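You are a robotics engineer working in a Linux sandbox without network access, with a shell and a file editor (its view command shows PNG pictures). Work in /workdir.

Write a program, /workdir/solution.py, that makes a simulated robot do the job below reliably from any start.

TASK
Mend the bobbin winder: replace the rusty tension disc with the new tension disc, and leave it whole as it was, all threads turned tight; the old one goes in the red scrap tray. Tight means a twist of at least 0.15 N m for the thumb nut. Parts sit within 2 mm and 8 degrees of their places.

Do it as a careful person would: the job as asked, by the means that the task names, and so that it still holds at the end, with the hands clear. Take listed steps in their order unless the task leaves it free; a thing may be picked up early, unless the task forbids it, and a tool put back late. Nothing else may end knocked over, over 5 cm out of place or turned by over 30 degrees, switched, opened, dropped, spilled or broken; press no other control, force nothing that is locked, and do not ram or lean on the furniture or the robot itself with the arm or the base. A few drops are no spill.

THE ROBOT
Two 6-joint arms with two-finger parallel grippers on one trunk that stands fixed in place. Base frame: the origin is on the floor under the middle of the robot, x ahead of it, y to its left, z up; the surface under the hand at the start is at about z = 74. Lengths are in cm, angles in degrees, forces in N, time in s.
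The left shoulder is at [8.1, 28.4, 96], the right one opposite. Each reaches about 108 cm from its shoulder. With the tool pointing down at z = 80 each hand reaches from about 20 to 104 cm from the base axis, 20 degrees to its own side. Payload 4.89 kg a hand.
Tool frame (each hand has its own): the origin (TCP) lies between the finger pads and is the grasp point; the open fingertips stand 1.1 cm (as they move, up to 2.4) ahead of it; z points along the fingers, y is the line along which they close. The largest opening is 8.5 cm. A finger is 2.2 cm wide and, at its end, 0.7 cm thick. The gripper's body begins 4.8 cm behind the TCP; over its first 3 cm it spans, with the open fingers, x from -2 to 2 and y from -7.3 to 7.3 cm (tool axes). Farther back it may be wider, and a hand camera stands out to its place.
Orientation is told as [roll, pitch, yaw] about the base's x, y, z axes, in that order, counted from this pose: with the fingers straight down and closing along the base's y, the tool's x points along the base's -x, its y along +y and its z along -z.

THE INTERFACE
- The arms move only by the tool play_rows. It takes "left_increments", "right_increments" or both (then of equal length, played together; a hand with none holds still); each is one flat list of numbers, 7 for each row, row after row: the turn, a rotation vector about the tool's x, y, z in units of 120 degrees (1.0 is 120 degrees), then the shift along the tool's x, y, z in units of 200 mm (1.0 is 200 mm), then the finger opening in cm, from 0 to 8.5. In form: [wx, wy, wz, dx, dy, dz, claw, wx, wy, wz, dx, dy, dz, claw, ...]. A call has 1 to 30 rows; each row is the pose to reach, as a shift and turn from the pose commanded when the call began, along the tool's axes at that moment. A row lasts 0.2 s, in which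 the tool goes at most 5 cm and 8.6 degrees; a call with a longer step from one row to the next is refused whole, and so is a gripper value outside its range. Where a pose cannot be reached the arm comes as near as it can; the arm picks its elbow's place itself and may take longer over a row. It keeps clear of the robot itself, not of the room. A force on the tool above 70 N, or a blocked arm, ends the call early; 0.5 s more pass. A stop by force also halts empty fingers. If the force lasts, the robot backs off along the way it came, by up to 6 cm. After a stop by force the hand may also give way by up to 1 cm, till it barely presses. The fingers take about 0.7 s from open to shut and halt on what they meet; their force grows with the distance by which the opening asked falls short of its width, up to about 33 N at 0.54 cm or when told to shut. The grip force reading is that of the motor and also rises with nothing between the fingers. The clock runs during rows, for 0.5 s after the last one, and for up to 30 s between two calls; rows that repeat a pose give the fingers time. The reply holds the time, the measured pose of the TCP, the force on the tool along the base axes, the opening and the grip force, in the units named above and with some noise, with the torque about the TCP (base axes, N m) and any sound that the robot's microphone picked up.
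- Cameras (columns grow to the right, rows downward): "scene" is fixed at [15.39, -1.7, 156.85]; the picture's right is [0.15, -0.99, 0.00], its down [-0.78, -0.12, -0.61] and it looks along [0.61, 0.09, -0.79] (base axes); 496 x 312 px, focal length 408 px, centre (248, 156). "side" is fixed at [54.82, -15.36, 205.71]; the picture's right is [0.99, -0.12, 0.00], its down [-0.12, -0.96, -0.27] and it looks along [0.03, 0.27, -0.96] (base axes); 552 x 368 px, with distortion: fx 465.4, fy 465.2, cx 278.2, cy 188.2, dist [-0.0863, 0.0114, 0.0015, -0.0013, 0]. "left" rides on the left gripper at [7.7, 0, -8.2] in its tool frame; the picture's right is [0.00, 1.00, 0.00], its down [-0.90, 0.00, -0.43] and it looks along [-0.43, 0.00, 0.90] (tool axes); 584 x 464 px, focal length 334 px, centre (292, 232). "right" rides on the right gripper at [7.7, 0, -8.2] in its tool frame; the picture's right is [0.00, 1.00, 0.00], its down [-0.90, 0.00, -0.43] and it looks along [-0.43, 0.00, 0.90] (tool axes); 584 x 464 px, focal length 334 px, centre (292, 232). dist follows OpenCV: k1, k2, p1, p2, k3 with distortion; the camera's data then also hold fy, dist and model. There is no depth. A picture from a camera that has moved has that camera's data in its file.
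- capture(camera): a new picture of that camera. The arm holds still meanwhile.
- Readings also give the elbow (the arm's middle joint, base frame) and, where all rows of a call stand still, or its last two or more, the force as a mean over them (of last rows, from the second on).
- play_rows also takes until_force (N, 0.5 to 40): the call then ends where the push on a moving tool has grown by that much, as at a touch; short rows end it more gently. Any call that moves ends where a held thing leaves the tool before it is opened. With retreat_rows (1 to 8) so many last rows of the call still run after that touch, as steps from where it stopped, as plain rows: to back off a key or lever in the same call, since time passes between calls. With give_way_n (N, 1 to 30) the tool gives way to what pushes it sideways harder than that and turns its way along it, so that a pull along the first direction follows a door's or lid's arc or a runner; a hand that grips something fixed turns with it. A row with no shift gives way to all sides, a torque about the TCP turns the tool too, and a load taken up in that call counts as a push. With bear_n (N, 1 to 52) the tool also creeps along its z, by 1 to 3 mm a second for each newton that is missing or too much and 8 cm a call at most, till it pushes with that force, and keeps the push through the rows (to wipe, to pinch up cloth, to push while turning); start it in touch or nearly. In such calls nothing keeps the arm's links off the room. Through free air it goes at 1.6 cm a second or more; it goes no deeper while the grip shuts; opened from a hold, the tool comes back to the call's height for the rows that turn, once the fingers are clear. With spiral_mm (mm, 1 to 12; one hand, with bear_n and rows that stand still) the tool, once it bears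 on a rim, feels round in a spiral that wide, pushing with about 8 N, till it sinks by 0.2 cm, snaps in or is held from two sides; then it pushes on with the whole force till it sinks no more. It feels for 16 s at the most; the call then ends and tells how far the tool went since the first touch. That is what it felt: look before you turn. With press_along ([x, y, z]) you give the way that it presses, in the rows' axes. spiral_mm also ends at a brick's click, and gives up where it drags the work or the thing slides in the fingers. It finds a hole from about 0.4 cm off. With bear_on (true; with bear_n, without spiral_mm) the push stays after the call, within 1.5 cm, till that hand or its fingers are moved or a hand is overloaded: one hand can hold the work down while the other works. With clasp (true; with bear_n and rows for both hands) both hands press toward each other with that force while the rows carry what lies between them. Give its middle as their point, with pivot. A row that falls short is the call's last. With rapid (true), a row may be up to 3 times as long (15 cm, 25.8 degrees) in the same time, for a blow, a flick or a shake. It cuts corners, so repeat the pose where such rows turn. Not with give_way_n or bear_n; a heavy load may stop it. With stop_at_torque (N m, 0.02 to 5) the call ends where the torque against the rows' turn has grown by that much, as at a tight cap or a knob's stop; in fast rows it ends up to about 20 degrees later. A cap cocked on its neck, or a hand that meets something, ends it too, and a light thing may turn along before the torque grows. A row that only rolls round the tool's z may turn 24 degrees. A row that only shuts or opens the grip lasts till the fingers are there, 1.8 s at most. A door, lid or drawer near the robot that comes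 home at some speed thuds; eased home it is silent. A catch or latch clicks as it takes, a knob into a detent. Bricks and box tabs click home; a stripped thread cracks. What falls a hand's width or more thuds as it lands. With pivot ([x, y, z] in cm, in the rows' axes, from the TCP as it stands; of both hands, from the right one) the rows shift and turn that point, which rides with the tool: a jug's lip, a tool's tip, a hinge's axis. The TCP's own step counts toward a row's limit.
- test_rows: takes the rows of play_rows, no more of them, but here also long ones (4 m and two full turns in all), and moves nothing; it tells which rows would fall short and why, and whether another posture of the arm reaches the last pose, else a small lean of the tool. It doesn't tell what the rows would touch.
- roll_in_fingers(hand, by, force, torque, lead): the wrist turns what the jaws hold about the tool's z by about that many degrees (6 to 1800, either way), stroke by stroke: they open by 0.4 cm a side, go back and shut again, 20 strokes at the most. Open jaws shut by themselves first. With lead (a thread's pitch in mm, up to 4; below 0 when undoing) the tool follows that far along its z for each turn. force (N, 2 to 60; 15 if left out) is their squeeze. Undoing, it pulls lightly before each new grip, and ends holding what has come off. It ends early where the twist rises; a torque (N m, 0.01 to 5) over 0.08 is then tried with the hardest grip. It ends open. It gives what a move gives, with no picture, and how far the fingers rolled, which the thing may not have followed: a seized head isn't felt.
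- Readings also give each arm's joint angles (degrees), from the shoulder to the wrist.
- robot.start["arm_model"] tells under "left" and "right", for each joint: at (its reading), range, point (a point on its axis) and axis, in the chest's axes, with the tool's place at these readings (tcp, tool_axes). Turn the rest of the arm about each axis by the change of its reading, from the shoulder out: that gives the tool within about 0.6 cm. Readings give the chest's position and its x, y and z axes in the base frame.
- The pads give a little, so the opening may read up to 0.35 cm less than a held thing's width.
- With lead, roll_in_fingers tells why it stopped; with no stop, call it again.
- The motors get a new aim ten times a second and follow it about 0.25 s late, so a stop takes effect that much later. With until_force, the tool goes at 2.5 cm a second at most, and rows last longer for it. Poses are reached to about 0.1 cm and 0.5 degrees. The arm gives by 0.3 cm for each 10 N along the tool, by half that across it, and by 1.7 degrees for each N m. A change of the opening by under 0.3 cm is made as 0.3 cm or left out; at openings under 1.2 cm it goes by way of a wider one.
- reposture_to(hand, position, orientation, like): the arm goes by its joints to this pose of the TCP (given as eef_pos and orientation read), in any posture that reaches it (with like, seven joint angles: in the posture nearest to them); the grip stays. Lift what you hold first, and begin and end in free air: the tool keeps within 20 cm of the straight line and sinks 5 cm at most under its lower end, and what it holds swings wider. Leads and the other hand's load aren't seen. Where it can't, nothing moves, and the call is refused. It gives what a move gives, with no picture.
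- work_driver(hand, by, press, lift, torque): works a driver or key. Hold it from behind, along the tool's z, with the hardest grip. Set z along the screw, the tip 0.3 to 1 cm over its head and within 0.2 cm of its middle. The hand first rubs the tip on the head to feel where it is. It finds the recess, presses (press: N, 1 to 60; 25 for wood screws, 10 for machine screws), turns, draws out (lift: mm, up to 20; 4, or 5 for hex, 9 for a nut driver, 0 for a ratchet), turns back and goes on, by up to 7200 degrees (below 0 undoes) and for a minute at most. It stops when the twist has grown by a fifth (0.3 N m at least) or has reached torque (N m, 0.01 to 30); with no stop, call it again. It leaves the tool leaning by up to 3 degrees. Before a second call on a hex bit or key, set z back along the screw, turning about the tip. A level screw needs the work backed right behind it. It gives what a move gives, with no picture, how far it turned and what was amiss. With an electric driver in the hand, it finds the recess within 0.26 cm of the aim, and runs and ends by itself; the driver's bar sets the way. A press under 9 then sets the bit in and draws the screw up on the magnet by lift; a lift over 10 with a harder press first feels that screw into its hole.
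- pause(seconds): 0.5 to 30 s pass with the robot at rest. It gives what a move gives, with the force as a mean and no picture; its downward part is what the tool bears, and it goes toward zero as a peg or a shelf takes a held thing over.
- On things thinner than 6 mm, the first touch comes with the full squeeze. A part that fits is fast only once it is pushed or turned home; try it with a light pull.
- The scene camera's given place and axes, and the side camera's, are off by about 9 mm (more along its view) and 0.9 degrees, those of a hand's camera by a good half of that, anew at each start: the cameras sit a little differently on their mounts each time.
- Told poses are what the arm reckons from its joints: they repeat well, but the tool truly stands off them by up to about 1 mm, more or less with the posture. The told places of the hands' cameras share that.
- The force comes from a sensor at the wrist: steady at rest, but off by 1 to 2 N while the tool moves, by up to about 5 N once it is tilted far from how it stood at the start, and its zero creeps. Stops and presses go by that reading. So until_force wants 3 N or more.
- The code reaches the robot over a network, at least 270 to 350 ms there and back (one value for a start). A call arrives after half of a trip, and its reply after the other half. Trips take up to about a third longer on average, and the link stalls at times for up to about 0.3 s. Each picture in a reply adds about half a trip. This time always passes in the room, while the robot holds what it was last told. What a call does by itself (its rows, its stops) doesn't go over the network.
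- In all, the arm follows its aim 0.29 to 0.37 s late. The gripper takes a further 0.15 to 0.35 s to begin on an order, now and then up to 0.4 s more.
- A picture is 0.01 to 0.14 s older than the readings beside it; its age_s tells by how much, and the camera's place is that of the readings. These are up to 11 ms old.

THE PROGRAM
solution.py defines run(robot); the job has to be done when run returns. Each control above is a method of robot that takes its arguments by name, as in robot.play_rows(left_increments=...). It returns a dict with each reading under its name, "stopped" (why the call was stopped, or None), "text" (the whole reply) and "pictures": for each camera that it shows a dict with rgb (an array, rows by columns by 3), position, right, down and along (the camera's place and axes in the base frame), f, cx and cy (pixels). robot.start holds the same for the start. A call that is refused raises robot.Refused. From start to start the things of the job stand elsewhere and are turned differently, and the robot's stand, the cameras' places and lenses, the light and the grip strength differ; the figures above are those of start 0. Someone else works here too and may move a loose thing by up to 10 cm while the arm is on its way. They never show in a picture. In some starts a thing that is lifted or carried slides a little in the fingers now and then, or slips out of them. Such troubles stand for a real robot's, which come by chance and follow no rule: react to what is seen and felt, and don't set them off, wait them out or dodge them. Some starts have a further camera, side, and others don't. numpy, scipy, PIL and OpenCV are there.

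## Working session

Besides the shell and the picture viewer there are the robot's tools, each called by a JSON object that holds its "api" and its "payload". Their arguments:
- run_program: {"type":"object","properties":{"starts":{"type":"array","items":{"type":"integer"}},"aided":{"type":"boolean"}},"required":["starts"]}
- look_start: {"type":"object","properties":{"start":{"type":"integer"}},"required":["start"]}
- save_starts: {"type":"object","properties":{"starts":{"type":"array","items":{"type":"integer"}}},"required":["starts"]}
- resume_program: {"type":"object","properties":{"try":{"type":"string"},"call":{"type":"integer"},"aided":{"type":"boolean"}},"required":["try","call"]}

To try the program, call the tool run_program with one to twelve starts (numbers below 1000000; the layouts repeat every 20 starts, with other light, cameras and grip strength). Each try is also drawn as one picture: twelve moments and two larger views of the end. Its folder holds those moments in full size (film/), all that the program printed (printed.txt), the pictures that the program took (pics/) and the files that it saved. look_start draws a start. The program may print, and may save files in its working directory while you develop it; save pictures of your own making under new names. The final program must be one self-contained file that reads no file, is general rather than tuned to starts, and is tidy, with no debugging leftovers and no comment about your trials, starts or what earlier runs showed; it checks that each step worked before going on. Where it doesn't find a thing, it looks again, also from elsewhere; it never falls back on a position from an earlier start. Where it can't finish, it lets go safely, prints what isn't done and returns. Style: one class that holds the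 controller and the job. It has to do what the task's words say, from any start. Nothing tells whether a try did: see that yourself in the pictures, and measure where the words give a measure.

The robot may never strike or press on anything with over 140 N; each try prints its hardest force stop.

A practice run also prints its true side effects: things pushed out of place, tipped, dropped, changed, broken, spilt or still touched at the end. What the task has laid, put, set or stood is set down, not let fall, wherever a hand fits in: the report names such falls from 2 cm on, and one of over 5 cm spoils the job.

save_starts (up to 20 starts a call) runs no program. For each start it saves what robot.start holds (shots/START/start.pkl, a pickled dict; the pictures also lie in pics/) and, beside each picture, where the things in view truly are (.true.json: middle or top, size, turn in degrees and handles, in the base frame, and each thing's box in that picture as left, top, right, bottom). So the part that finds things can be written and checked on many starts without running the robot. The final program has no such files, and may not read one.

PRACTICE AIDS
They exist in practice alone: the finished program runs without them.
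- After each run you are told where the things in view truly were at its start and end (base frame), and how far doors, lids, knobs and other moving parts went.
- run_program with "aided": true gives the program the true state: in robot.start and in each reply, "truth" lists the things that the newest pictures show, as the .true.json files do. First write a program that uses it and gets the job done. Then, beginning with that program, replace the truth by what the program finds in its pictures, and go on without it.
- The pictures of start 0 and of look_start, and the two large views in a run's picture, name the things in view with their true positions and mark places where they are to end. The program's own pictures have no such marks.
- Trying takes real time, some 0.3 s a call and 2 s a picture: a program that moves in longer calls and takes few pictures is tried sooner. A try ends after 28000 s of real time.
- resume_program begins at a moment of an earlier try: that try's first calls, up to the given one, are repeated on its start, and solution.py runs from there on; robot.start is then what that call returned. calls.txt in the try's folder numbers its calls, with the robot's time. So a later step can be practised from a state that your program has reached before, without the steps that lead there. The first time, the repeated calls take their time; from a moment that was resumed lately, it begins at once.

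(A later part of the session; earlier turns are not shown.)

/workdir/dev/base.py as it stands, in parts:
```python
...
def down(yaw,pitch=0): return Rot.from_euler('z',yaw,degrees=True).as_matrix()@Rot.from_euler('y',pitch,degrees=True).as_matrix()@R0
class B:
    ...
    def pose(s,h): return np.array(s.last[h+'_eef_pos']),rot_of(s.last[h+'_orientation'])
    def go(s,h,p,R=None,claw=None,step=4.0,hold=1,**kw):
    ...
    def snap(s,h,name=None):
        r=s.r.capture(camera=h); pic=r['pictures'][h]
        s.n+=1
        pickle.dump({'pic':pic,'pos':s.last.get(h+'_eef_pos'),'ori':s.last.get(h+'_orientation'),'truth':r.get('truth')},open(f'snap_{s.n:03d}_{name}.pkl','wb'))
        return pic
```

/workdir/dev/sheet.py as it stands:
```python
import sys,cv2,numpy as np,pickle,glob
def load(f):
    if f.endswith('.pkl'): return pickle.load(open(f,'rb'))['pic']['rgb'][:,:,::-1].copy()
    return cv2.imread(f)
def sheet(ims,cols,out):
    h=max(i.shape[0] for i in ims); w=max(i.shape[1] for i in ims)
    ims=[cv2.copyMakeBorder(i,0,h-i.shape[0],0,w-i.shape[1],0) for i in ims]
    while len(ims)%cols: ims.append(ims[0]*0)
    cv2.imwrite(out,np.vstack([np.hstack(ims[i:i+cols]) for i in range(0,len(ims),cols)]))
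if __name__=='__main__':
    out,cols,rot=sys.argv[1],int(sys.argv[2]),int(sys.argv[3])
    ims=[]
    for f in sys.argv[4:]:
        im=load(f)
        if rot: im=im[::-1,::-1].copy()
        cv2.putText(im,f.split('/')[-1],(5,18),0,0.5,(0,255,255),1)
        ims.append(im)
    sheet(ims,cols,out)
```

View /workdir/v/a.png

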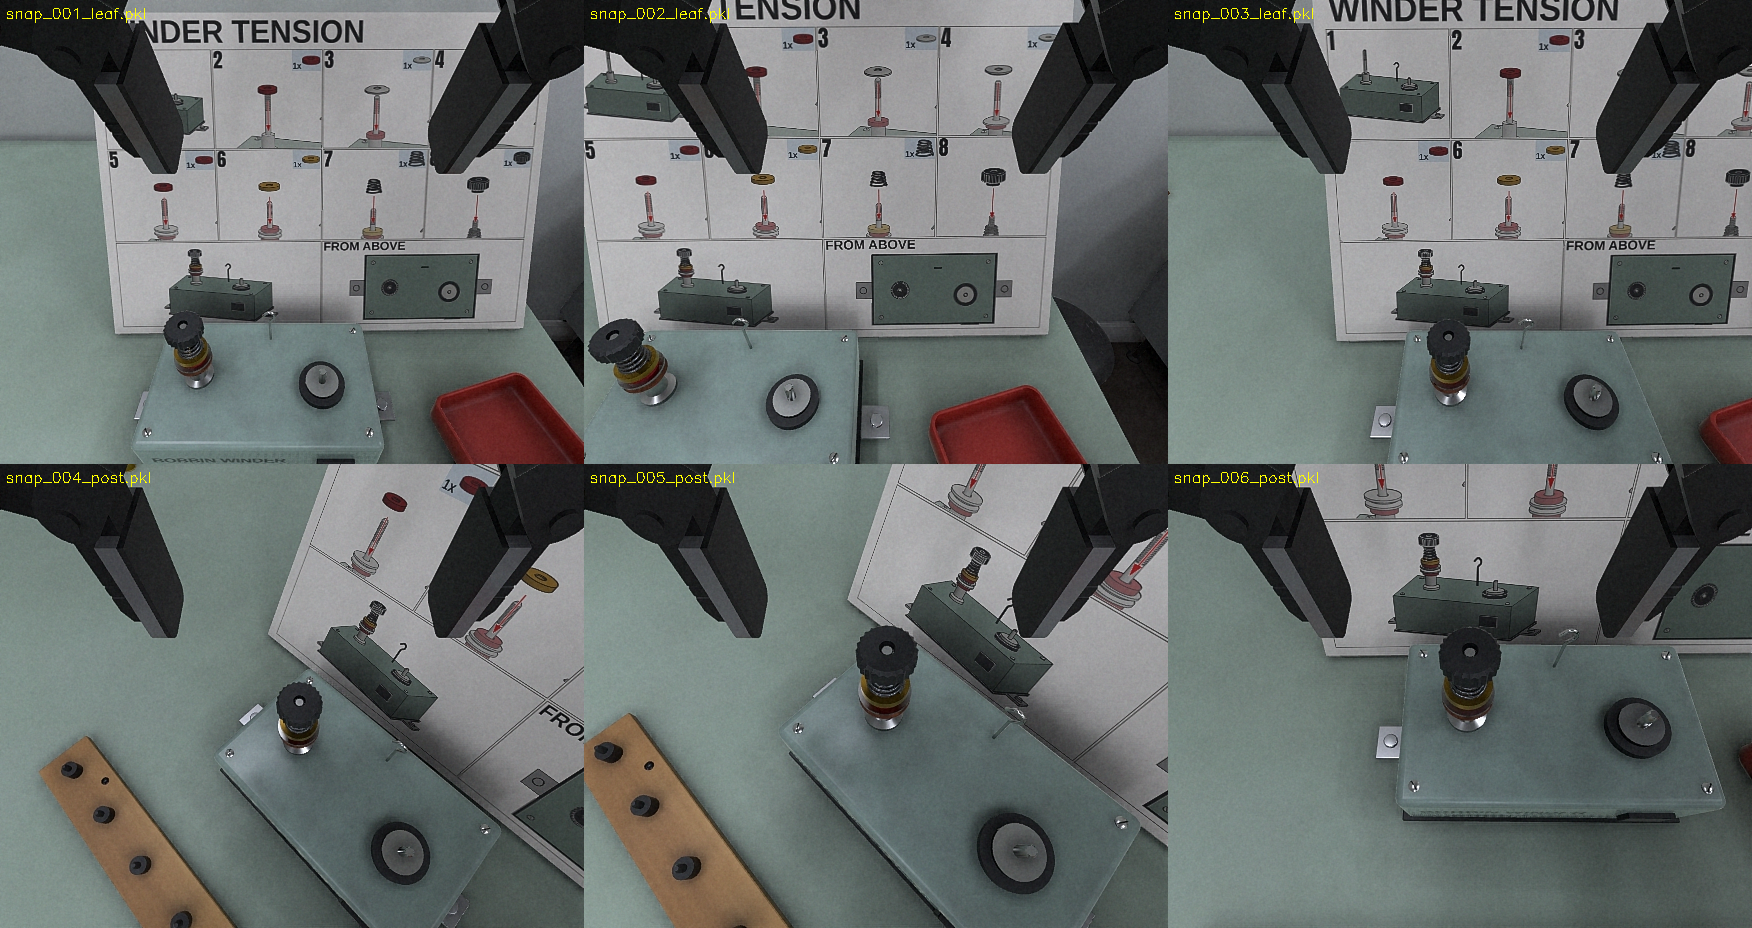

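View /workdir/v/b.png

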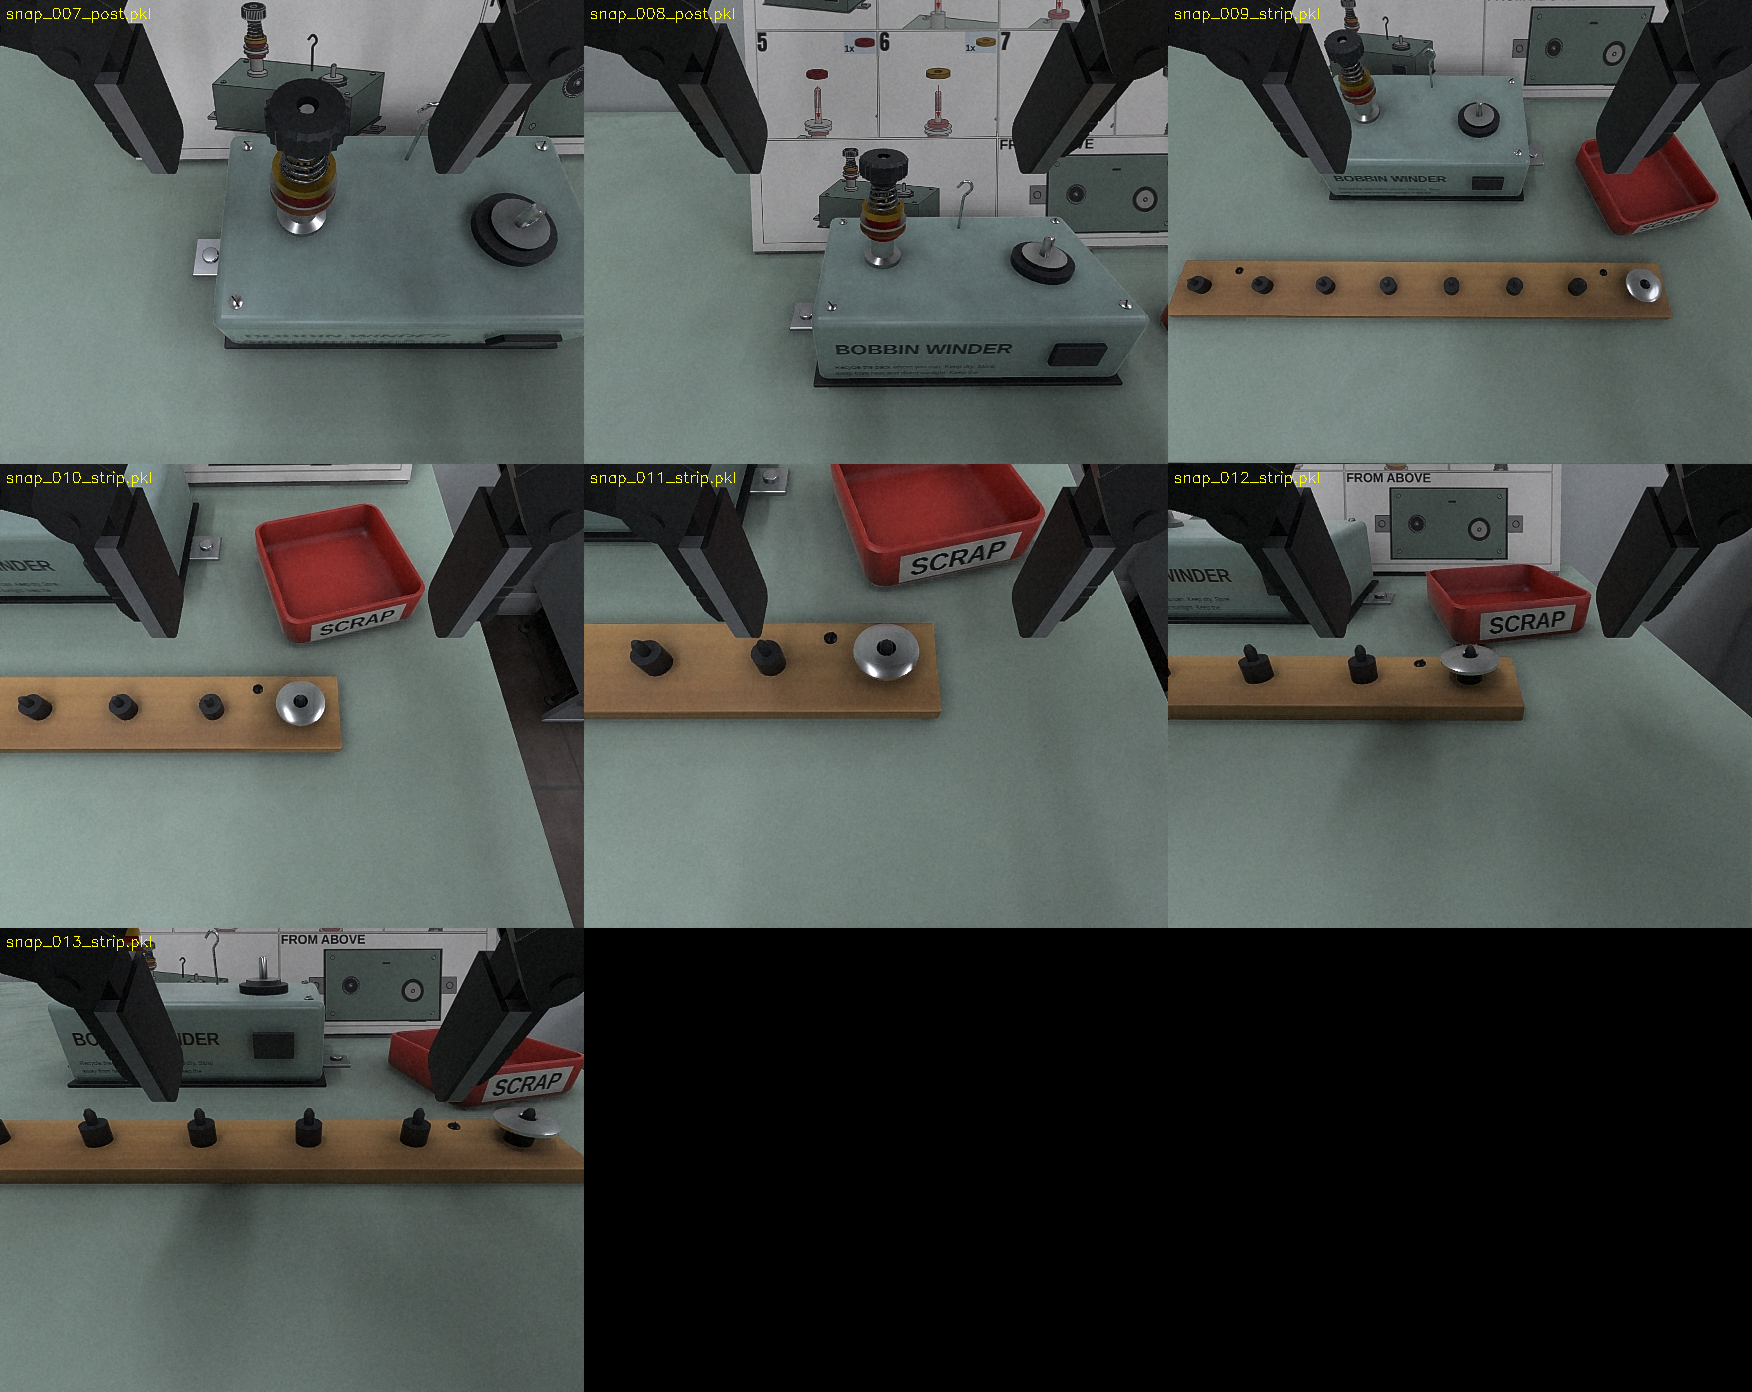

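```bash
cd /workdir; python3 -c "
import sys; sys.path.insert(0,'dev')
from sheet import *
def crop(f,x,y,w,h,k):
    im=load('runs/002_start0/'+f)[::-1,::-1]
    im=cv2.resize(im[y:y+h,x:x+w],None,fx=k,fy=k,interpolation=cv2.INTER_CUBIC)
    return np.clip((im/255.)**0.7*255,0,255).astype(np.uint8)
sheet([crop('snap_007_post.pkl',240,70,130,180,4),crop('snap_008_post.pkl',250,140,100,135,5),crop('snap_012_strip.pkl',170,160,170,100,4),crop('snap_011_strip.pkl',170,150,180,100,4),crop('snap_013_strip.pkl',380,160,190,100,4),crop('snap_002_leaf.pkl',230,20,240,120,3)],3,'v/a.png')
"
```

```text
(no output)
```

View /workdir/v/a.png

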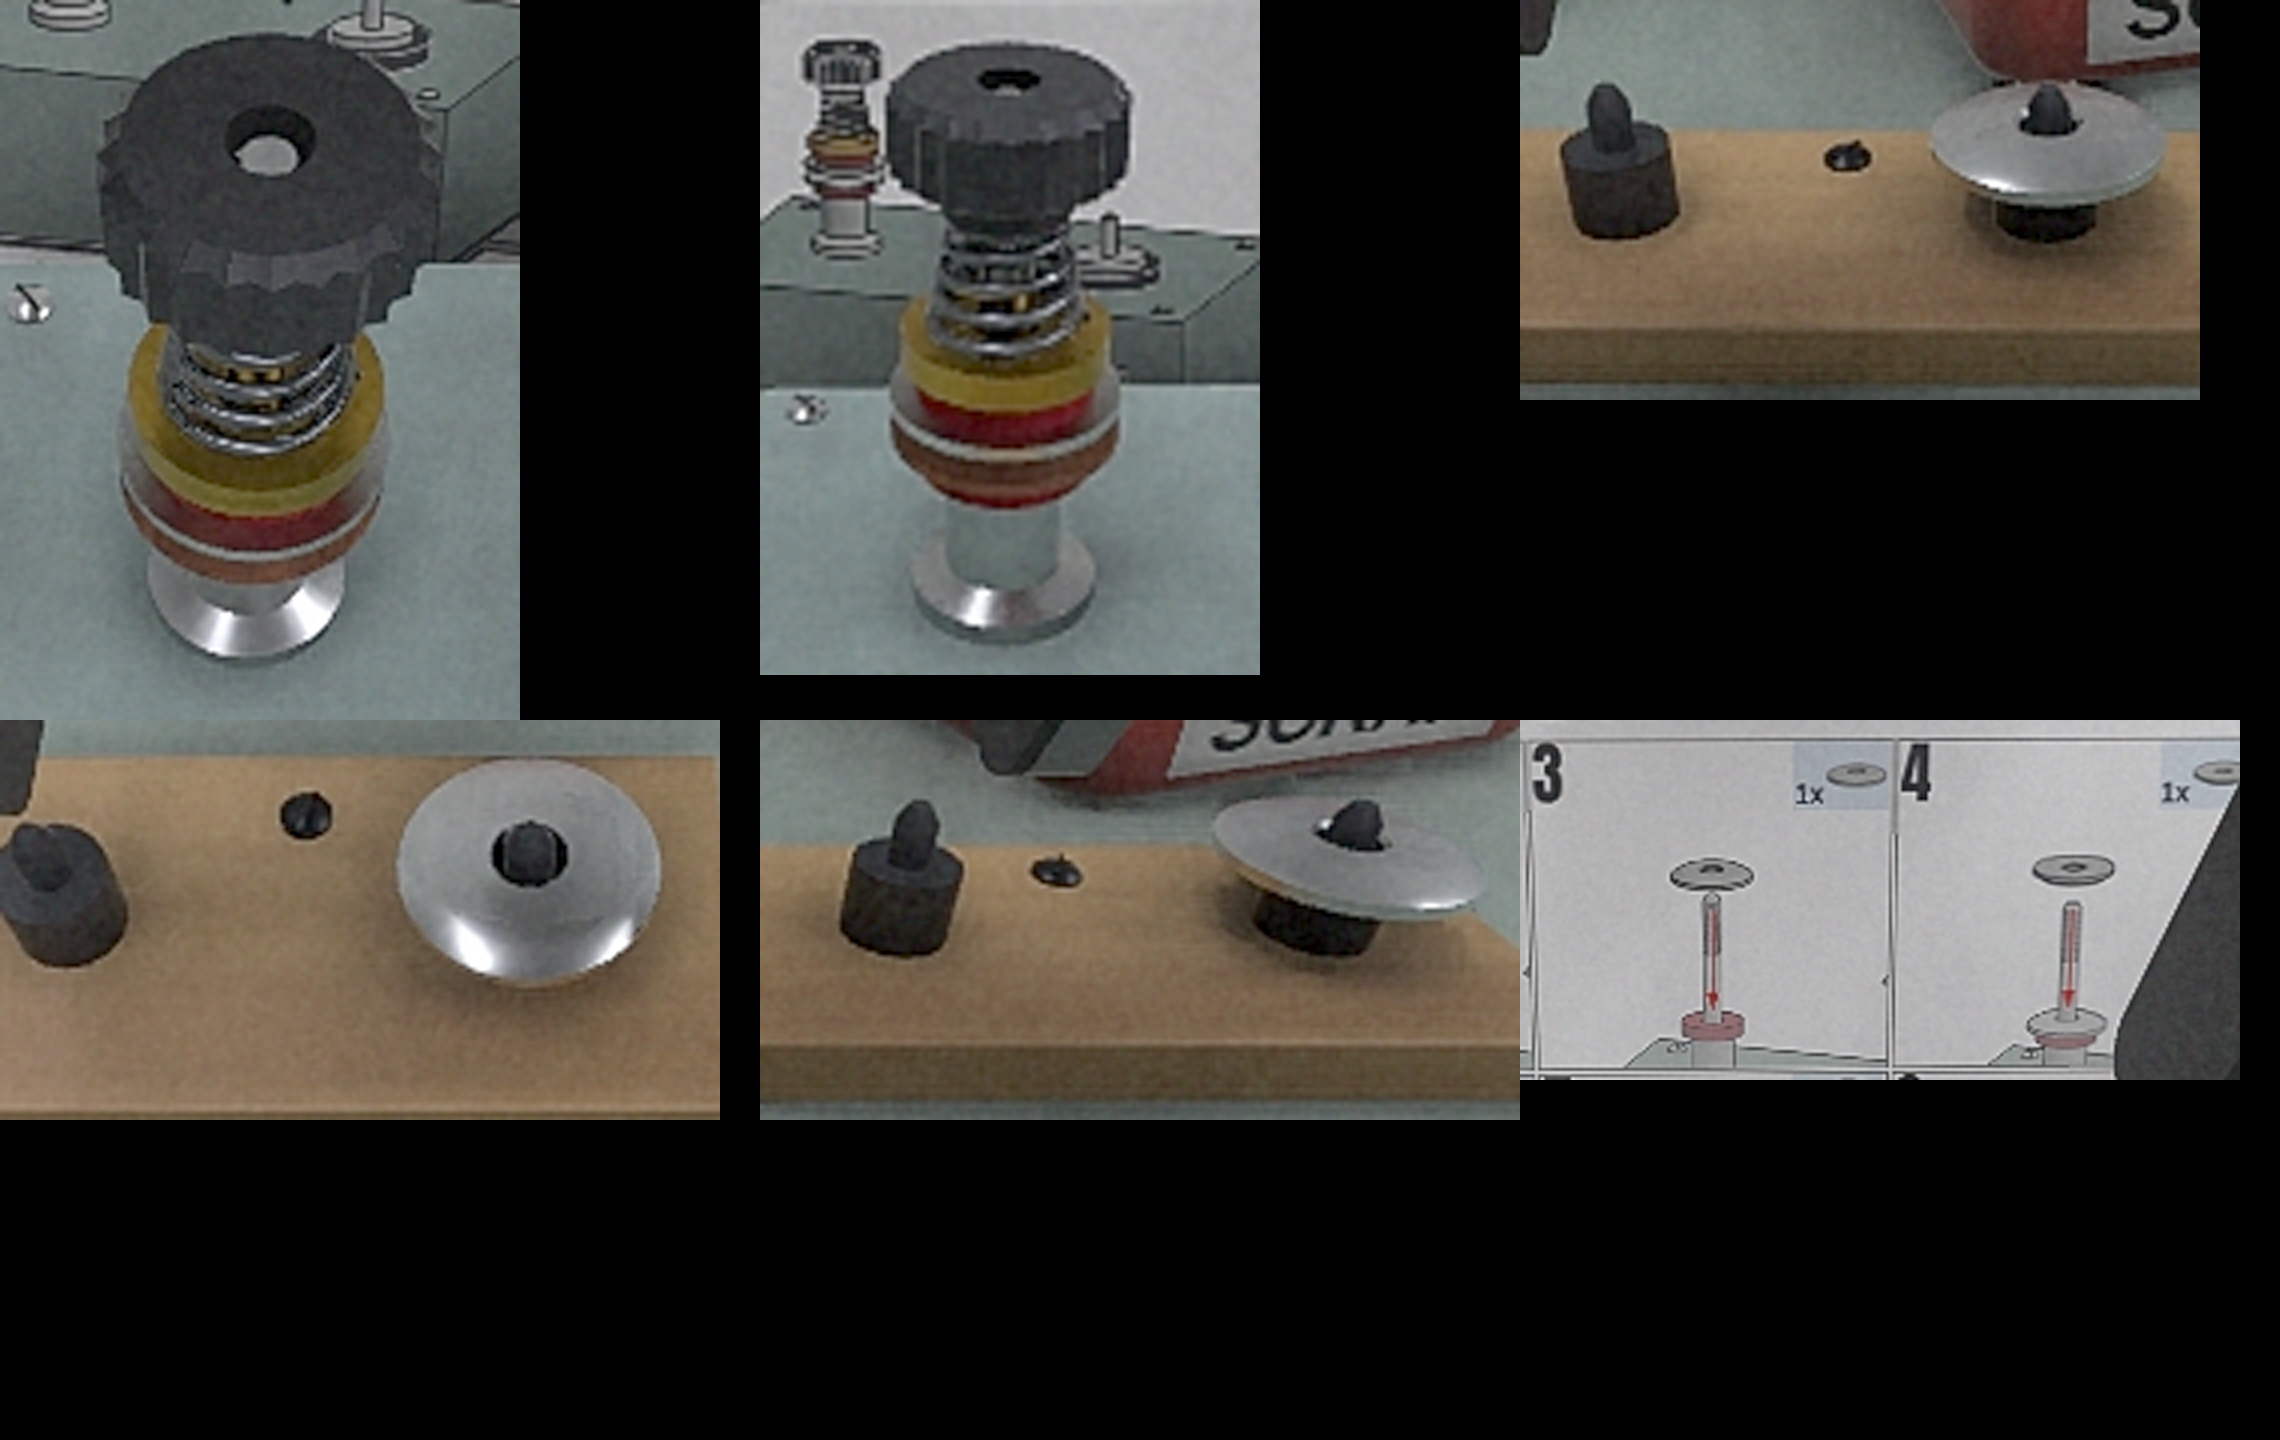

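```bash
cd /workdir; cat >> dev/base.py <<'EOF'
    def show(s,h,tag=''):
        r=s.last
        print(f"{tag:14s} t{r['t']:.1f} p{r[h+'_eef_pos']} o{r[h+'_orientation']} F{r[h+'_wrist_force']} T{r[h+'_torque']} g{r[h+'_finger_gap']} gf{r[h+'_grip_force']} stop={r['stopped']}")
        extra={k:v for k,v in r.items() if not k.startswith(('left','right','chest')) and k not in('t','text','truth','pictures','stopped')}
        if extra: print('     ',extra)
    def grip(s,h,c,n=3,**kw):
        s.claw[h]=c
        s.last=s.r.play_rows(**{h+'_increments':[0,0,0,0,0,0,c]*n},**kw); return s.last
    def rel(s,h,d,n,hold=0,**kw):
        R=s.pose(h)[1]; d=R.T@np.array(d,float); rows=[]
        for i in list(range(1,n+1))+[n]*hold: rows+=[0,0,0]+list(d*i/n/20)+[s.claw[h]]
        s.last=s.r.play_rows(**{h+'_increments':[float(x) for x in rows]},**kw); return s.last
    def truth(s,cam='scene'):
        r=s.r.capture(camera=cam); t=r['truth']
        t=t['things'] if isinstance(t,dict) else t
        for x in t:
            if 'leaf' not in x['name'] and 'tray' not in x['name']: print('      ',x['name'],x['centre'],x['yaw'],x['tilt'],x['foot_top_z'])
EOF
cat dev/base.py > solution.py; cat >> solution.py <<'EOF'
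def run(robot):
    b=B(robot); h='left'
    post=np.array([73.4,11.2,0]); Z=np.array([0,0,1.])
    R=down(-45)
    b.go(h,post+95*Z,R,claw=0); b.show(h,'above')
    b.go(h,post+88.8*Z,R,hold=3); b.show(h,'near'); b.snap(h,'closed')
    b.rel(h,[0,0,-1.2],12,until_force=3); b.show(h,'touch'); print(b.last['text'])
    b.last=robot.pause(seconds=0.5); b.show(h,'pause')
    for i in range(3):
        b.rel(h,[0,0,-0.05],1,hold=3); b.show(h,'deeper')
    for i in range(6):
        b.rel(h,[0,0,0.05],1,hold=3); b.show(h,'higher')
    b.go(h,post+89*Z,R,claw=3.6,hold=3); b.show(h,'open')
    b.go(h,post+87.2*Z,R,hold=3); b.show(h,'at nut'); b.snap(h,'atnut')
    b.grip(h,0); b.show(h,'grip'); b.snap(h,'grip')
    b.grip(h,3.6); b.show(h,'open')
    b.go(h,post+87.2*Z,down(45),hold=3); b.show(h,'at nut')
    b.grip(h,0); b.show(h,'grip'); b.snap(h,'grip')
    b.grip(h,3.6); b.show(h,'open')
    b.go(h,post+87.2*Z,R,hold=3); b.show(h,'at nut')
    b.last=robot.roll_in_fingers(hand=h,by=-360,force=30,lead=-0.8); b.show(h,'roll'); print(b.last['text']); b.truth(h)
    for i in range(8):
        b.last=robot.roll_in_fingers(hand=h,by=-360,force=15,lead=-0.8); b.show(h,'roll'); b.truth(h)
        if b.last[h+'_finger_gap']<2.7: break
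    print(b.last['text'])
    b.snap(h,'off')
EOF
```

```text
(no output)
```

{"api": "run_program", "payload": {"starts": [0], "aided": true}}

```text
start 0: the program ran to its end; ended at 285 s after 40 calls; force stops 0; side effects: mend nut is still touched; picture: runs/003_start0/film.png
truly, at the start (base frame, cm): tension disc middle [48.6, 5.5, 75.9], turned -135.0 degrees; tension disc middle [73.4, 11.2, 82.0], turned -135.0 degrees; brass washer middle [73.4, 11.2, 82.8], turned -135.0 degrees; tension spring middle [73.4, 11.2, 83.7], turned -135.0 degrees; thumb nut middle [73.4, 11.2, 85.1], turned -135.0 degrees; rusty tension disc middle [73.4, 11.2, 81.7], turned -135.0 degrees; red scrap tray top [54.0, -3.3, 74.4], turned -29.0 degrees; winder leaflet middle [78.3, -7.7, 87.3], turned -134.0 degrees; scrap tray middle [54.0, -3.3, 75.2], turned -119.0 degrees
truly, at the end (base frame, cm): tension disc middle [48.6, 5.5, 75.9], turned -135.0 degrees; tension disc middle [73.4, 11.2, 82.0], turned -135.0 degrees; brass washer middle [73.4, 11.2, 82.8], turned -135.0 degrees; tension spring middle [73.4, 11.2, 83.7], turned -135.0 degrees; thumb nut middle [73.4, 11.2, 86.2], turned 45.0 degrees; rusty tension disc middle [73.4, 11.2, 81.7], turned -135.0 degrees; red scrap tray top [54.0, -3.3, 74.4], turned -29.0 degrees; winder leaflet middle [78.3, -7.7, 87.3], turned -134.0 degrees; scrap tray middle [54.0, -3.3, 75.2], turned -119.0 degrees
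on disc [73.4, 11.2, 81.7] -135.0 180 [81.6, 81.9]
roll           t228.0 p[73.42, 11.29, 87.87] o[-0.4, -0.1, 134.6] F[0.0, -0.8, 0.0] T[0.13, -0.01, -0.01] g3.8 gf0.0 stop=None
      {'fingers rolled': -360.0, 'strokes': 3}
       tension disc [48.6, 5.5, 75.9] -135.0 180 [75.7, 76.0]
       tension disc [73.4, 11.2, 82.0] -135.0 0 [81.9, 82.2]
       brass washer [73.4, 11.2, 82.8] -135.0 0 [82.6, 83.0]
       tension spring [73.4, 11.2, 83.7] -135.0 0 [83.0, 84.4]
       thumb nut [73.4, 11.2, 85.6] -135.0 0 [84.9, 86.3]
       rusty tension disc [73.4, 11.2, 81.7] -135.0 180 [81.6, 81.9]
roll           t264.5 p[73.45, 11.29, 87.99] o[0.1, -0.2, 134.7] F[-0.1, -0.3, -1.0] T[0.03, -0.02, 0.0] g3.8 gf0.0 stop=None
      {'fingers rolled': -360.0, 'strokes': 3}
       tension disc [48.6, 5.5, 75.9] -135.0 180 [75.7, 76.0]
       tension disc [73.4, 11.2, 82.0] -135.0 0 [81.9, 82.2]
       brass washer [73.4, 11.2, 82.8] -135.0 0 [82.6, 83.0]
       tension spring [73.4, 11.2, 83.7] -135.0 0 [83.0, 84.4]
       thumb nut [73.4, 11.2, 85.7] -135.0 0 [85.0, 86.4]
       rusty tension disc [73.4, 11.2, 81.7] -135.0 180 [81.6, 81.9]
roll           t284.0 p[73.44, 11.3, 88.51] o[0.4, -0.1, 134.7] F[-0.5, 0.2, -1.1] T[-0.03, -0.09, -0.02] g2.48 gf33.7 stop=it has come off its thread and is still held
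      {'fingers rolled': -180.0, 'strokes': 2}
       tension disc [48.6, 5.5, 75.9] -135.0 180 [75.7, 76.0]
       tension disc [73.4, 11.2, 82.0] -135.0 0 [81.9, 82.2]
       brass washer [73.4, 11.2, 82.8] -135.0 0 [82.6, 83.0]
       tension spring [73.4, 11.2, 83.7] -135.0 0 [83.0, 84.4]
       thumb nut [73.4, 11.2, 86.2] 45.0 1 [85.4, 86.9]
       rusty tension disc [73.4, 11.2, 81.7] -135.0 180 [81.6, 81.9]
t: 284.0
left_eef_pos: [73.44, 11.3, 88.51]
left_orientation: [0.4, -0.1, 134.7]
left_wrist_force: [-0.5, 0.2, -1.1]
left_torque: [-0.03, -0.09, -0.02]
left_finger_gap: 2.48
left_grip_force: 33.7
left_joint angles: [14.0, 39.7, 0.0, 74.2, 113.6, 89.7, 148.7]
left_elbow: [32.19, 34.79, 128.72]
right_eef_pos: [63.83, -25.5, 106.01]
right_orientation: [0.1, -0.1, 0.1]
right_wrist_force: [0.1, 0.0, 0.2]
right_torque: [0.02, -0.01, 0.0]
right_finger_gap: 8.51
right_grip_force: 0.1
right_joint angles: [3.0, 13.6, 0.0, 86.8, 100.5, 89.9, 2.9]
right_elbow: [16.01, -40.79, 137.31]
chest position: [-0.0, 0.02, 96.0]
chest axes: [[1.0, 0.0, 0.0], [0.0, 1.0, 0.0], [0.0, 0.0, 1.0]]
fingers rolled: -180.0
strokes: 2
stopped: it has come off its thread and is still held
```

```bash
cd /workdir; d=$(ls -d runs/* | tail -1); grep -v -E "^(right_|chest|left_)" $d/printed.txt | grep -v -E "^ +(tension|rusty|brass|felt)"; tail -12 $d/calls.txt
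```

```text
above          t2.9 p[73.39, 11.19, 94.93] o[-0.1, 0.0, -45.0] F[-0.3, -0.2, 0.3] T[0.03, -0.03, 0.0] g0.0 gf26.2 stop=None
near           t4.9 p[73.41, 11.2, 88.83] o[-0.1, 0.0, -44.9] F[0.1, -0.5, -0.2] T[0.07, 0.02, 0.01] g0.0 gf26.5 stop=None
touch          t8.0 p[73.46, 11.21, 88.19] o[-0.1, 0.0, -44.9] F[-0.1, 0.0, 0.3] T[-0.01, 0.0, 0.01] g0.0 gf26.6 stop=stopped in row 9 (left hand): the force on the tool changed by as much as was asked; the commanded pose now lies on the row's line, as far along as the tool got
      {'stopped in row 9 (left hand)': "the force on the tool changed by as much as was asked; the commanded pose now lies on the row's line, as far along as the tool got"}
t: 8.0
left joints allow a turn about the tool's z of: [140.0, -200.0]
stopped in row 9 (left hand): the force on the tool changed by as much as was asked; the commanded pose now lies on the row's line, as far along as the tool got
pause          t9.3 p[73.46, 11.21, 88.19] o[-0.1, 0.0, -44.9] F[0.1, 0.0, 0.0] T[0.0, 0.01, 0.01] g0.0 gf27.2 stop=None
deeper         t11.1 p[73.46, 11.21, 88.19] o[-0.1, 0.0, -44.9] F[0.4, -0.1, -0.1] T[0.02, 0.06, 0.01] g0.0 gf27.1 stop=None
deeper         t12.9 p[73.46, 11.21, 88.19] o[-0.1, 0.0, -44.9] F[0.0, 0.1, 2.1] T[0.01, 0.02, 0.02] g0.0 gf26.6 stop=None
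deeper         t14.7 p[73.46, 11.21, 88.19] o[-0.1, 0.0, -44.9] F[0.2, -0.3, 2.3] T[0.06, 0.03, 0.02] g0.0 gf26.7 stop=None
higher         t16.5 p[73.46, 11.21, 88.19] o[-0.1, 0.0, -44.9] F[0.1, 0.1, 2.4] T[0.02, 0.03, 0.01] g0.0 gf26.5 stop=None
higher         t18.3 p[73.46, 11.21, 88.19] o[-0.1, 0.0, -44.9] F[0.0, -0.1, 2.5] T[0.06, 0.0, 0.01] g0.0 gf26.2 stop=None
higher         t20.1 p[73.46, 11.21, 88.19] o[-0.1, 0.0, -44.9] F[-0.1, 0.2, -0.3] T[-0.03, -0.01, 0.01] g0.0 gf26.6 stop=None
higher         t21.9 p[73.46, 11.21, 88.19] o[-0.1, 0.0, -44.9] F[-0.1, -0.1, -0.2] T[0.01, 0.0, 0.01] g0.0 gf26.8 stop=None
higher         t23.7 p[73.42, 11.2, 88.32] o[-0.1, 0.0, -44.9] F[-0.1, -0.4, -0.5] T[0.05, -0.02, 0.01] g0.0 gf26.0 stop=None
higher         t25.5 p[73.42, 11.2, 88.31] o[-0.1, 0.0, -44.9] F[-0.1, -0.3, -0.3] T[0.05, -0.02, 0.0] g0.0 gf27.1 stop=None
open           t27.4 p[73.41, 11.2, 89.04] o[-0.1, 0.0, -44.9] F[-0.7, -0.1, -1.0] T[0.0, -0.1, -0.01] g3.61 gf0.1 stop=None
at nut         t29.2 p[73.4, 11.24, 87.22] o[0.3, 0.2, -45.3] F[-0.2, -0.6, -0.2] T[0.08, -0.04, 0.02] g3.61 gf0.0 stop=None
grip           t31.7 p[73.44, 11.27, 87.24] o[0.4, 0.2, -45.3] F[2.7, 2.1, -0.2] T[-0.1, -0.02, 0.09] g2.48 gf32.8 stop=None
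open           t34.2 p[73.41, 11.25, 87.23] o[0.4, 0.2, -45.3] F[-0.2, -0.4, -0.1] T[0.06, -0.03, 0.02] g3.61 gf0.0 stop=None
at nut         t38.2 p[73.44, 11.14, 87.2] o[-0.2, -0.2, 44.9] F[-0.1, -0.6, 0.3] T[0.08, -0.02, -0.01] g3.61 gf0.0 stop=None
grip           t40.4 p[73.37, 11.23, 87.17] o[-0.1, -0.2, 44.9] F[-2.9, 1.4, 0.7] T[0.09, -0.02, 0.0] g2.48 gf32.3 stop=None
open           t42.9 p[73.38, 11.2, 87.18] o[-0.2, 0.0, 44.9] F[-0.3, -0.9, -0.6] T[0.09, -0.05, 0.01] g3.61 gf0.0 stop=None
at nut         t46.9 p[73.37, 11.21, 87.19] o[-0.2, 0.2, -44.8] F[-0.7, -0.9, 0.1] T[0.14, -0.1, -0.01] g3.61 gf0.1 stop=None
roll           t82.5 p[73.4, 11.28, 87.31] o[-0.5, 0.2, 134.8] F[0.0, -0.9, -0.2] T[0.13, 0.0, -0.01] g3.8 gf0.0 stop=None
      {'fingers rolled': -360.0, 'strokes': 4}
t: 82.5
fingers rolled: -360.0
strokes: 4
       thumb nut [73.4, 11.2, 85.2] -134.0 0 [84.5, 85.9]
roll           t118.4 p[73.42, 11.24, 87.43] o[-0.3, -0.1, 134.7] F[0.4, -1.3, -0.6] T[0.19, 0.06, 0.0] g3.8 gf0.1 stop=None
      {'fingers rolled': -360.0, 'strokes': 3}
       thumb nut [73.4, 11.2, 85.3] -135.0 0 [84.6, 86.0]
roll           t155.1 p[73.43, 11.3, 87.54] o[0.2, -0.2, 134.6] F[-0.1, -0.2, -0.6] T[0.02, -0.02, -0.01] g3.8 gf0.0 stop=None
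      {'fingers rolled': -360.0, 'strokes': 3}
       thumb nut [73.4, 11.2, 85.4] -135.0 0 [84.7, 86.1]
roll           t191.8 p[73.49, 11.19, 87.71] o[-0.1, 0.0, 134.6] F[-0.4, -1.1, -0.3] T[0.15, -0.06, 0.0] g3.8 gf0.0 stop=None
      {'fingers rolled': -360.0, 'strokes': 3}
       thumb nut [73.4, 11.2, 85.5] -135.0 0 [84.8, 86.2]
roll           t228.0 p[73.42, 11.29, 87.87] o[-0.4, -0.1, 134.6] F[0.0, -0.8, 0.0] T[0.13, -0.01, -0.01] g3.8 gf0.0 stop=None
      {'fingers rolled': -360.0, 'strokes': 3}
       thumb nut [73.4, 11.2, 85.6] -135.0 0 [84.9, 86.3]
roll           t264.5 p[73.45, 11.29, 87.99] o[0.1, -0.2, 134.7] F[-0.1, -0.3, -1.0] T[0.03, -0.02, 0.0] g3.8 gf0.0 stop=None
      {'fingers rolled': -360.0, 'strokes': 3}
       thumb nut [73.4, 11.2, 85.7] -135.0 0 [85.0, 86.4]
roll           t284.0 p[73.44, 11.3, 88.51] o[0.4, -0.1, 134.7] F[-0.5, 0.2, -1.1] T[-0.03, -0.09, -0.02] g2.48 gf33.7 stop=it has come off its thread and is still held
      {'fingers rolled': -180.0, 'strokes': 2}
       thumb nut [73.4, 11.2, 86.2] 45.0 1 [85.4, 86.9]
t: 284.0
fingers rolled: -180.0
strokes: 2
stopped: it has come off its thread and is still held
29 118.7 s capture
30 155.1 s roll_in_fingers
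31 155.4 s capture
32 191.8 s roll_in_fingers
33 192.1 s capture
34 228.0 s roll_in_fingers
35 228.3 s capture
36 264.5 s roll_in_fingers
37 264.9 s capture
38 284.0 s roll_in_fingers
39 284.3 s capture
40 284.8 s capture
```

```bash
cd /workdir; ls runs; python3 -c "
import sys,glob; sys.path.insert(0,'dev')
from sheet import *
def crop(f,x,y,w,h,k):
    im=load(f)[::-1,::-1]
    im=cv2.resize(im[y:y+h,x:x+w],None,fx=k,fy=k,interpolation=cv2.INTER_CUBIC)
    return np.clip((im/255.)**0.6*255,0,255).astype(np.uint8)
fs=sorted(glob.glob('runs/003_start0/snap*')); print(fs)
sheet([crop(f,210,90,180,220,2) for f in fs],5,'v/a.png')
"
```

```text
002_start0
003_start0
['runs/003_start0/snap_001_closed.pkl', 'runs/003_start0/snap_002_atnut.pkl', 'runs/003_start0/snap_003_grip.pkl', 'runs/003_start0/snap_004_grip.pkl', 'runs/003_start0/snap_005_off.pkl']
```

View /workdir/v/a.png

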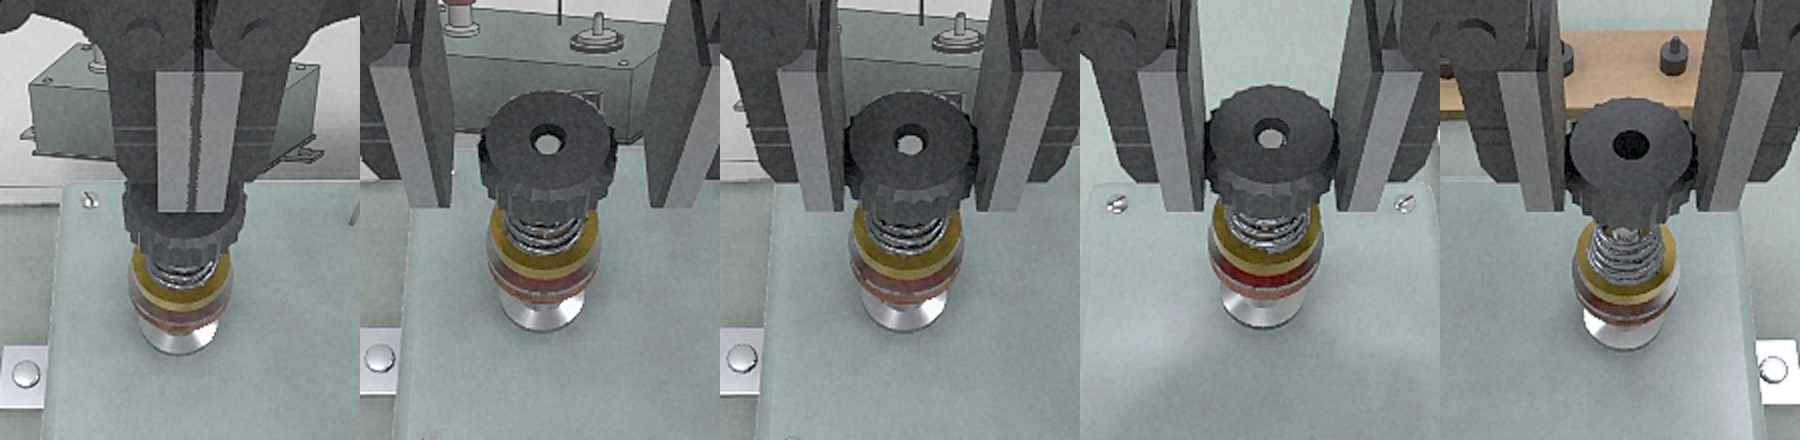

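```bash
cd /workdir; cat >> dev/base.py <<'EOF'
class C(B):
    """tracks the commanded pose"""
    def __init__(s,robot,h):
        B.__init__(s,robot); s.h=h; s.sync()
    def sync(s): s.p,s.R=s.pose(s.h)
    def path(s,poses,**kw):
        rows=[]
        for p,R in poses:
            rows+=list(Rot.from_matrix(s.R.T@R).as_rotvec(degrees=True)/120)+list(s.R.T@(p-s.p)/20)+[s.claw[s.h]]
        s.last=s.r.play_rows(**{s.h+'_increments':[float(x) for x in rows]},**kw)
        s.p,s.R=np.array(poses[-1][0]),poses[-1][1]
        return s.last
    def to(s,p,R=None,step=4.0,hold=1,**kw):
        p=np.array(p,float); R=s.R if R is None else R
        w=Rot.from_matrix(s.R.T@R).as_rotvec(degrees=True)
        n=int(max(1,np.ceil(np.linalg.norm(p-s.p)/step),np.ceil(np.linalg.norm(w)/8)))
        poses=[(s.p+(p-s.p)*i/n,s.R@Rot.from_rotvec(w*i/n,degrees=True).as_matrix()) for i in list(range(1,n+1))+[n]*hold]
        for i in range(0,len(poses),30): s.path(poses[i:i+30],**kw)
        return s.last
    def err(s,tag=''):
        p,R=s.pose(s.h); w=Rot.from_matrix(R@s.R.T).as_rotvec(degrees=True)
        tip=p+2.3*R[:,2]-(s.p+2.3*s.R[:,2])
        print(f"{tag:16s} t{s.last['t']:.1f} tip mm",np.round(tip*10,2),'rot',np.round(w,2),'F',s.last[s.h+'_wrist_force'])
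EOF
cat dev/base.py > solution.py; cat >> solution.py <<'EOF'
def run(robot):
    h='left'; b=C(robot,h)
    Z=np.array([0,0,1.]); R=down(-45); rng=np.random.default_rng(0)
    for P in [np.array([73.4,11.2,93.]),np.array([60,17,84.])]:
        b.to(P+5*Z,R); b.err('long')
        b.last=robot.pause(seconds=2); b.err('pause')
        b.to(P,R); b.err('down5')
        b.last=robot.pause(seconds=2); b.err('pause')
        for k in range(2):
            b.to(P+3*Z,R); b.err('up3')
            b.to(P,R,step=0.25); b.err('down3 slow')
        b.to(P+1*Z,R); b.err('up1')
        for k in range(4):
            b.to(P+(0.75-0.25*k)*Z,R,step=0.25); b.err('down.25')
        for k in range(4):
            b.to(P+[0.05*(k+1),0,0],R,step=0.25); b.err('x.05')
        for k in range(4):
            b.to(P+[0.2,0.05*(k+1),0],R,step=0.25); b.err('y.05')
        for k in range(3):
            d=rng.normal(size=3); d/=np.linalg.norm(d)
            b.to(P+d*0.5,R); b.err('off .5')
            b.to(P,R); b.err('back')
        b.to(P,down(-15)); b.err('yaw')
        b.to(P,R); b.err('yaw back')
        b.to(P+2*Z,R); b.err('up2')
        b.to(P,R); b.err('down2')
EOF
```

```text
(no output)
```

{"api": "run_program", "payload": {"starts": [0], "aided": true}}

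```text
start 0: the program ran to its end; ended at 107 s after 62 calls; force stops 0; side effects: none; picture: runs/004_start0/film.png
truly, at the start (base frame, cm): tension disc middle [48.6, 5.5, 75.9], turned -135.0 degrees; tension disc middle [73.4, 11.2, 82.0], turned -135.0 degrees; brass washer middle [73.4, 11.2, 82.8], turned -135.0 degrees; tension spring middle [73.4, 11.2, 83.7], turned -135.0 degrees; thumb nut middle [73.4, 11.2, 85.1], turned -135.0 degrees; rusty tension disc middle [73.4, 11.2, 81.7], turned -135.0 degrees; red scrap tray top [54.0, -3.3, 74.4], turned -29.0 degrees; winder leaflet middle [78.3, -7.7, 87.3], turned -134.0 degrees; scrap tray middle [54.0, -3.3, 75.2], turned -119.0 degrees
truly, at the end (base frame, cm): tension disc middle [48.6, 5.5, 75.9], turned -135.0 degrees; tension disc middle [73.4, 11.2, 82.0], turned -135.0 degrees; brass washer middle [73.4, 11.2, 82.8], turned -135.0 degrees; tension spring middle [73.4, 11.2, 83.7], turned -135.0 degrees; thumb nut middle [73.4, 11.2, 85.1], turned -135.0 degrees; rusty tension disc middle [73.4, 11.2, 81.7], turned -135.0 degrees; red scrap tray top [54.0, -3.3, 74.4], turned -29.0 degrees; scrap tray middle [54.0, -3.3, 75.2], turned -119.0 degrees; winder leaflet middle [78.3, -7.7, 87.3], turned -134.0 degrees
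3  0.13 -0.1 ] rot [ 0.07 -0.07  0.1 ] F [-0.2, -0.8, -0.9]
down3 slow       t68.0 tip mm [0.63 0.23 0.1 ] rot [ 0.07 -0.07  0.1 ] F [0.1, -1.1, 0.4]
up3              t69.4 tip mm [ 0.23  0.33 -0.5 ] rot [ 0.07 -0.07  0.1 ] F [-0.2, -1.3, -1.0]
down3 slow       t73.0 tip mm [ 0.43 -0.17 -0.2 ] rot [ 0.07 -0.07  0.1 ] F [-0.1, -0.6, 0.0]
up1              t74.4 tip mm [0.63 0.03 0.3 ] rot [ 0.07 -0.07  0.1 ] F [0.1, -0.8, -0.9]
down.25          t75.8 tip mm [ 0.73 -0.07 -0.1 ] rot [ 0.07 -0.07  0.1 ] F [-0.5, -0.5, -0.8]
down.25          t77.3 tip mm [ 0.83  0.03 -0.5 ] rot [ 0.07 -0.07  0.1 ] F [-0.6, -0.3, -0.1]
down.25          t78.7 tip mm [0.63 0.03 0.  ] rot [ 0.07 -0.07  0.1 ] F [-0.3, -0.8, -0.2]
down.25          t80.0 tip mm [ 0.73 -0.07 -0.4 ] rot [ 0.07 -0.07  0.1 ] F [-0.3, -1.0, 0.0]
x.05             t81.5 tip mm [ 0.23 -0.07 -0.4 ] rot [ 0.07 -0.07  0.1 ] F [-0.5, -1.3, 0.1]
x.05             t82.8 tip mm [ 0.53  0.13 -0.3 ] rot [ 0.07 -0.07  0.1 ] F [-0.6, -0.8, 0.1]
x.05             t84.3 tip mm [ 1.13  0.43 -0.1 ] rot [ 0.07 -0.07  0.1 ] F [-0.6, -0.7, 0.0]
x.05             t85.7 tip mm [ 0.53  0.43 -0.1 ] rot [ 0.07 -0.07  0.1 ] F [-0.8, -0.7, 0.2]
y.05             t87.1 tip mm [ 0.53 -0.07 -0.2 ] rot [ 0.07 -0.07  0.1 ] F [-0.6, -0.7, 0.2]
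y.05             t88.5 tip mm [ 0.53  0.33 -0.2 ] rot [ 0.07 -0.07  0.1 ] F [-0.7, -0.5, 0.2]
y.05             t89.9 tip mm [ 0.53 -0.17 -0.3 ] rot [ 0.07 -0.07  0.1 ] F [-0.7, -0.5, -0.1]
y.05             t91.3 tip mm [ 0.23  0.43 -0.2 ] rot [ 0.07 -0.07  0.1 ] F [-0.7, -0.7, -0.6]
off .5           t92.7 tip mm [ 1.11  0.54 -0.55] rot [ 0.07 -0.07  0.1 ] F [-0.4, 0.3, -0.9]
back             t94.2 tip mm [ 0.73 -0.07 -0.2 ] rot [ 0.07 -0.07  0.1 ] F [-0.5, -0.9, -0.8]
off .5           t95.5 tip mm [0.82 0.74 0.05] rot [ 0.07 -0.07  0.1 ] F [0.3, -0.7, -0.7]
back             t97.0 tip mm [ 0.43  0.93 -0.3 ] rot [ 0.07 -0.07  0.1 ] F [-1.1, -0.5, -0.5]
off .5           t98.4 tip mm [0.52 0.65 0.14] rot [ 0.07 -0.07  0.1 ] F [0.2, -0.3, 0.2]
back             t99.8 tip mm [ 0.53  0.43 -0.5 ] rot [ 0.07 -0.07  0.1 ] F [-0.5, -0.9, -0.3]
yaw              t101.8 tip mm [ 0.45  0.43 -0.5 ] rot [ 0.07 -0.12 -0.1 ] F [-0.4, -0.5, -0.3]
yaw back         t103.8 tip mm [ 0.43  0.43 -0.5 ] rot [ 0.07 -0.07 -0.1 ] F [-0.5, -0.8, -0.2]
up2              t105.3 tip mm [ 0.43  0.13 -0.4 ] rot [ 0.07 -0.07 -0.1 ] F [-0.8, -1.1, -1.6]
down2            t106.7 tip mm [0.23 0.13 0.  ] rot [ 0.07 -0.07 -0.1 ] F [-0.2, -0.4, 0.0]
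```

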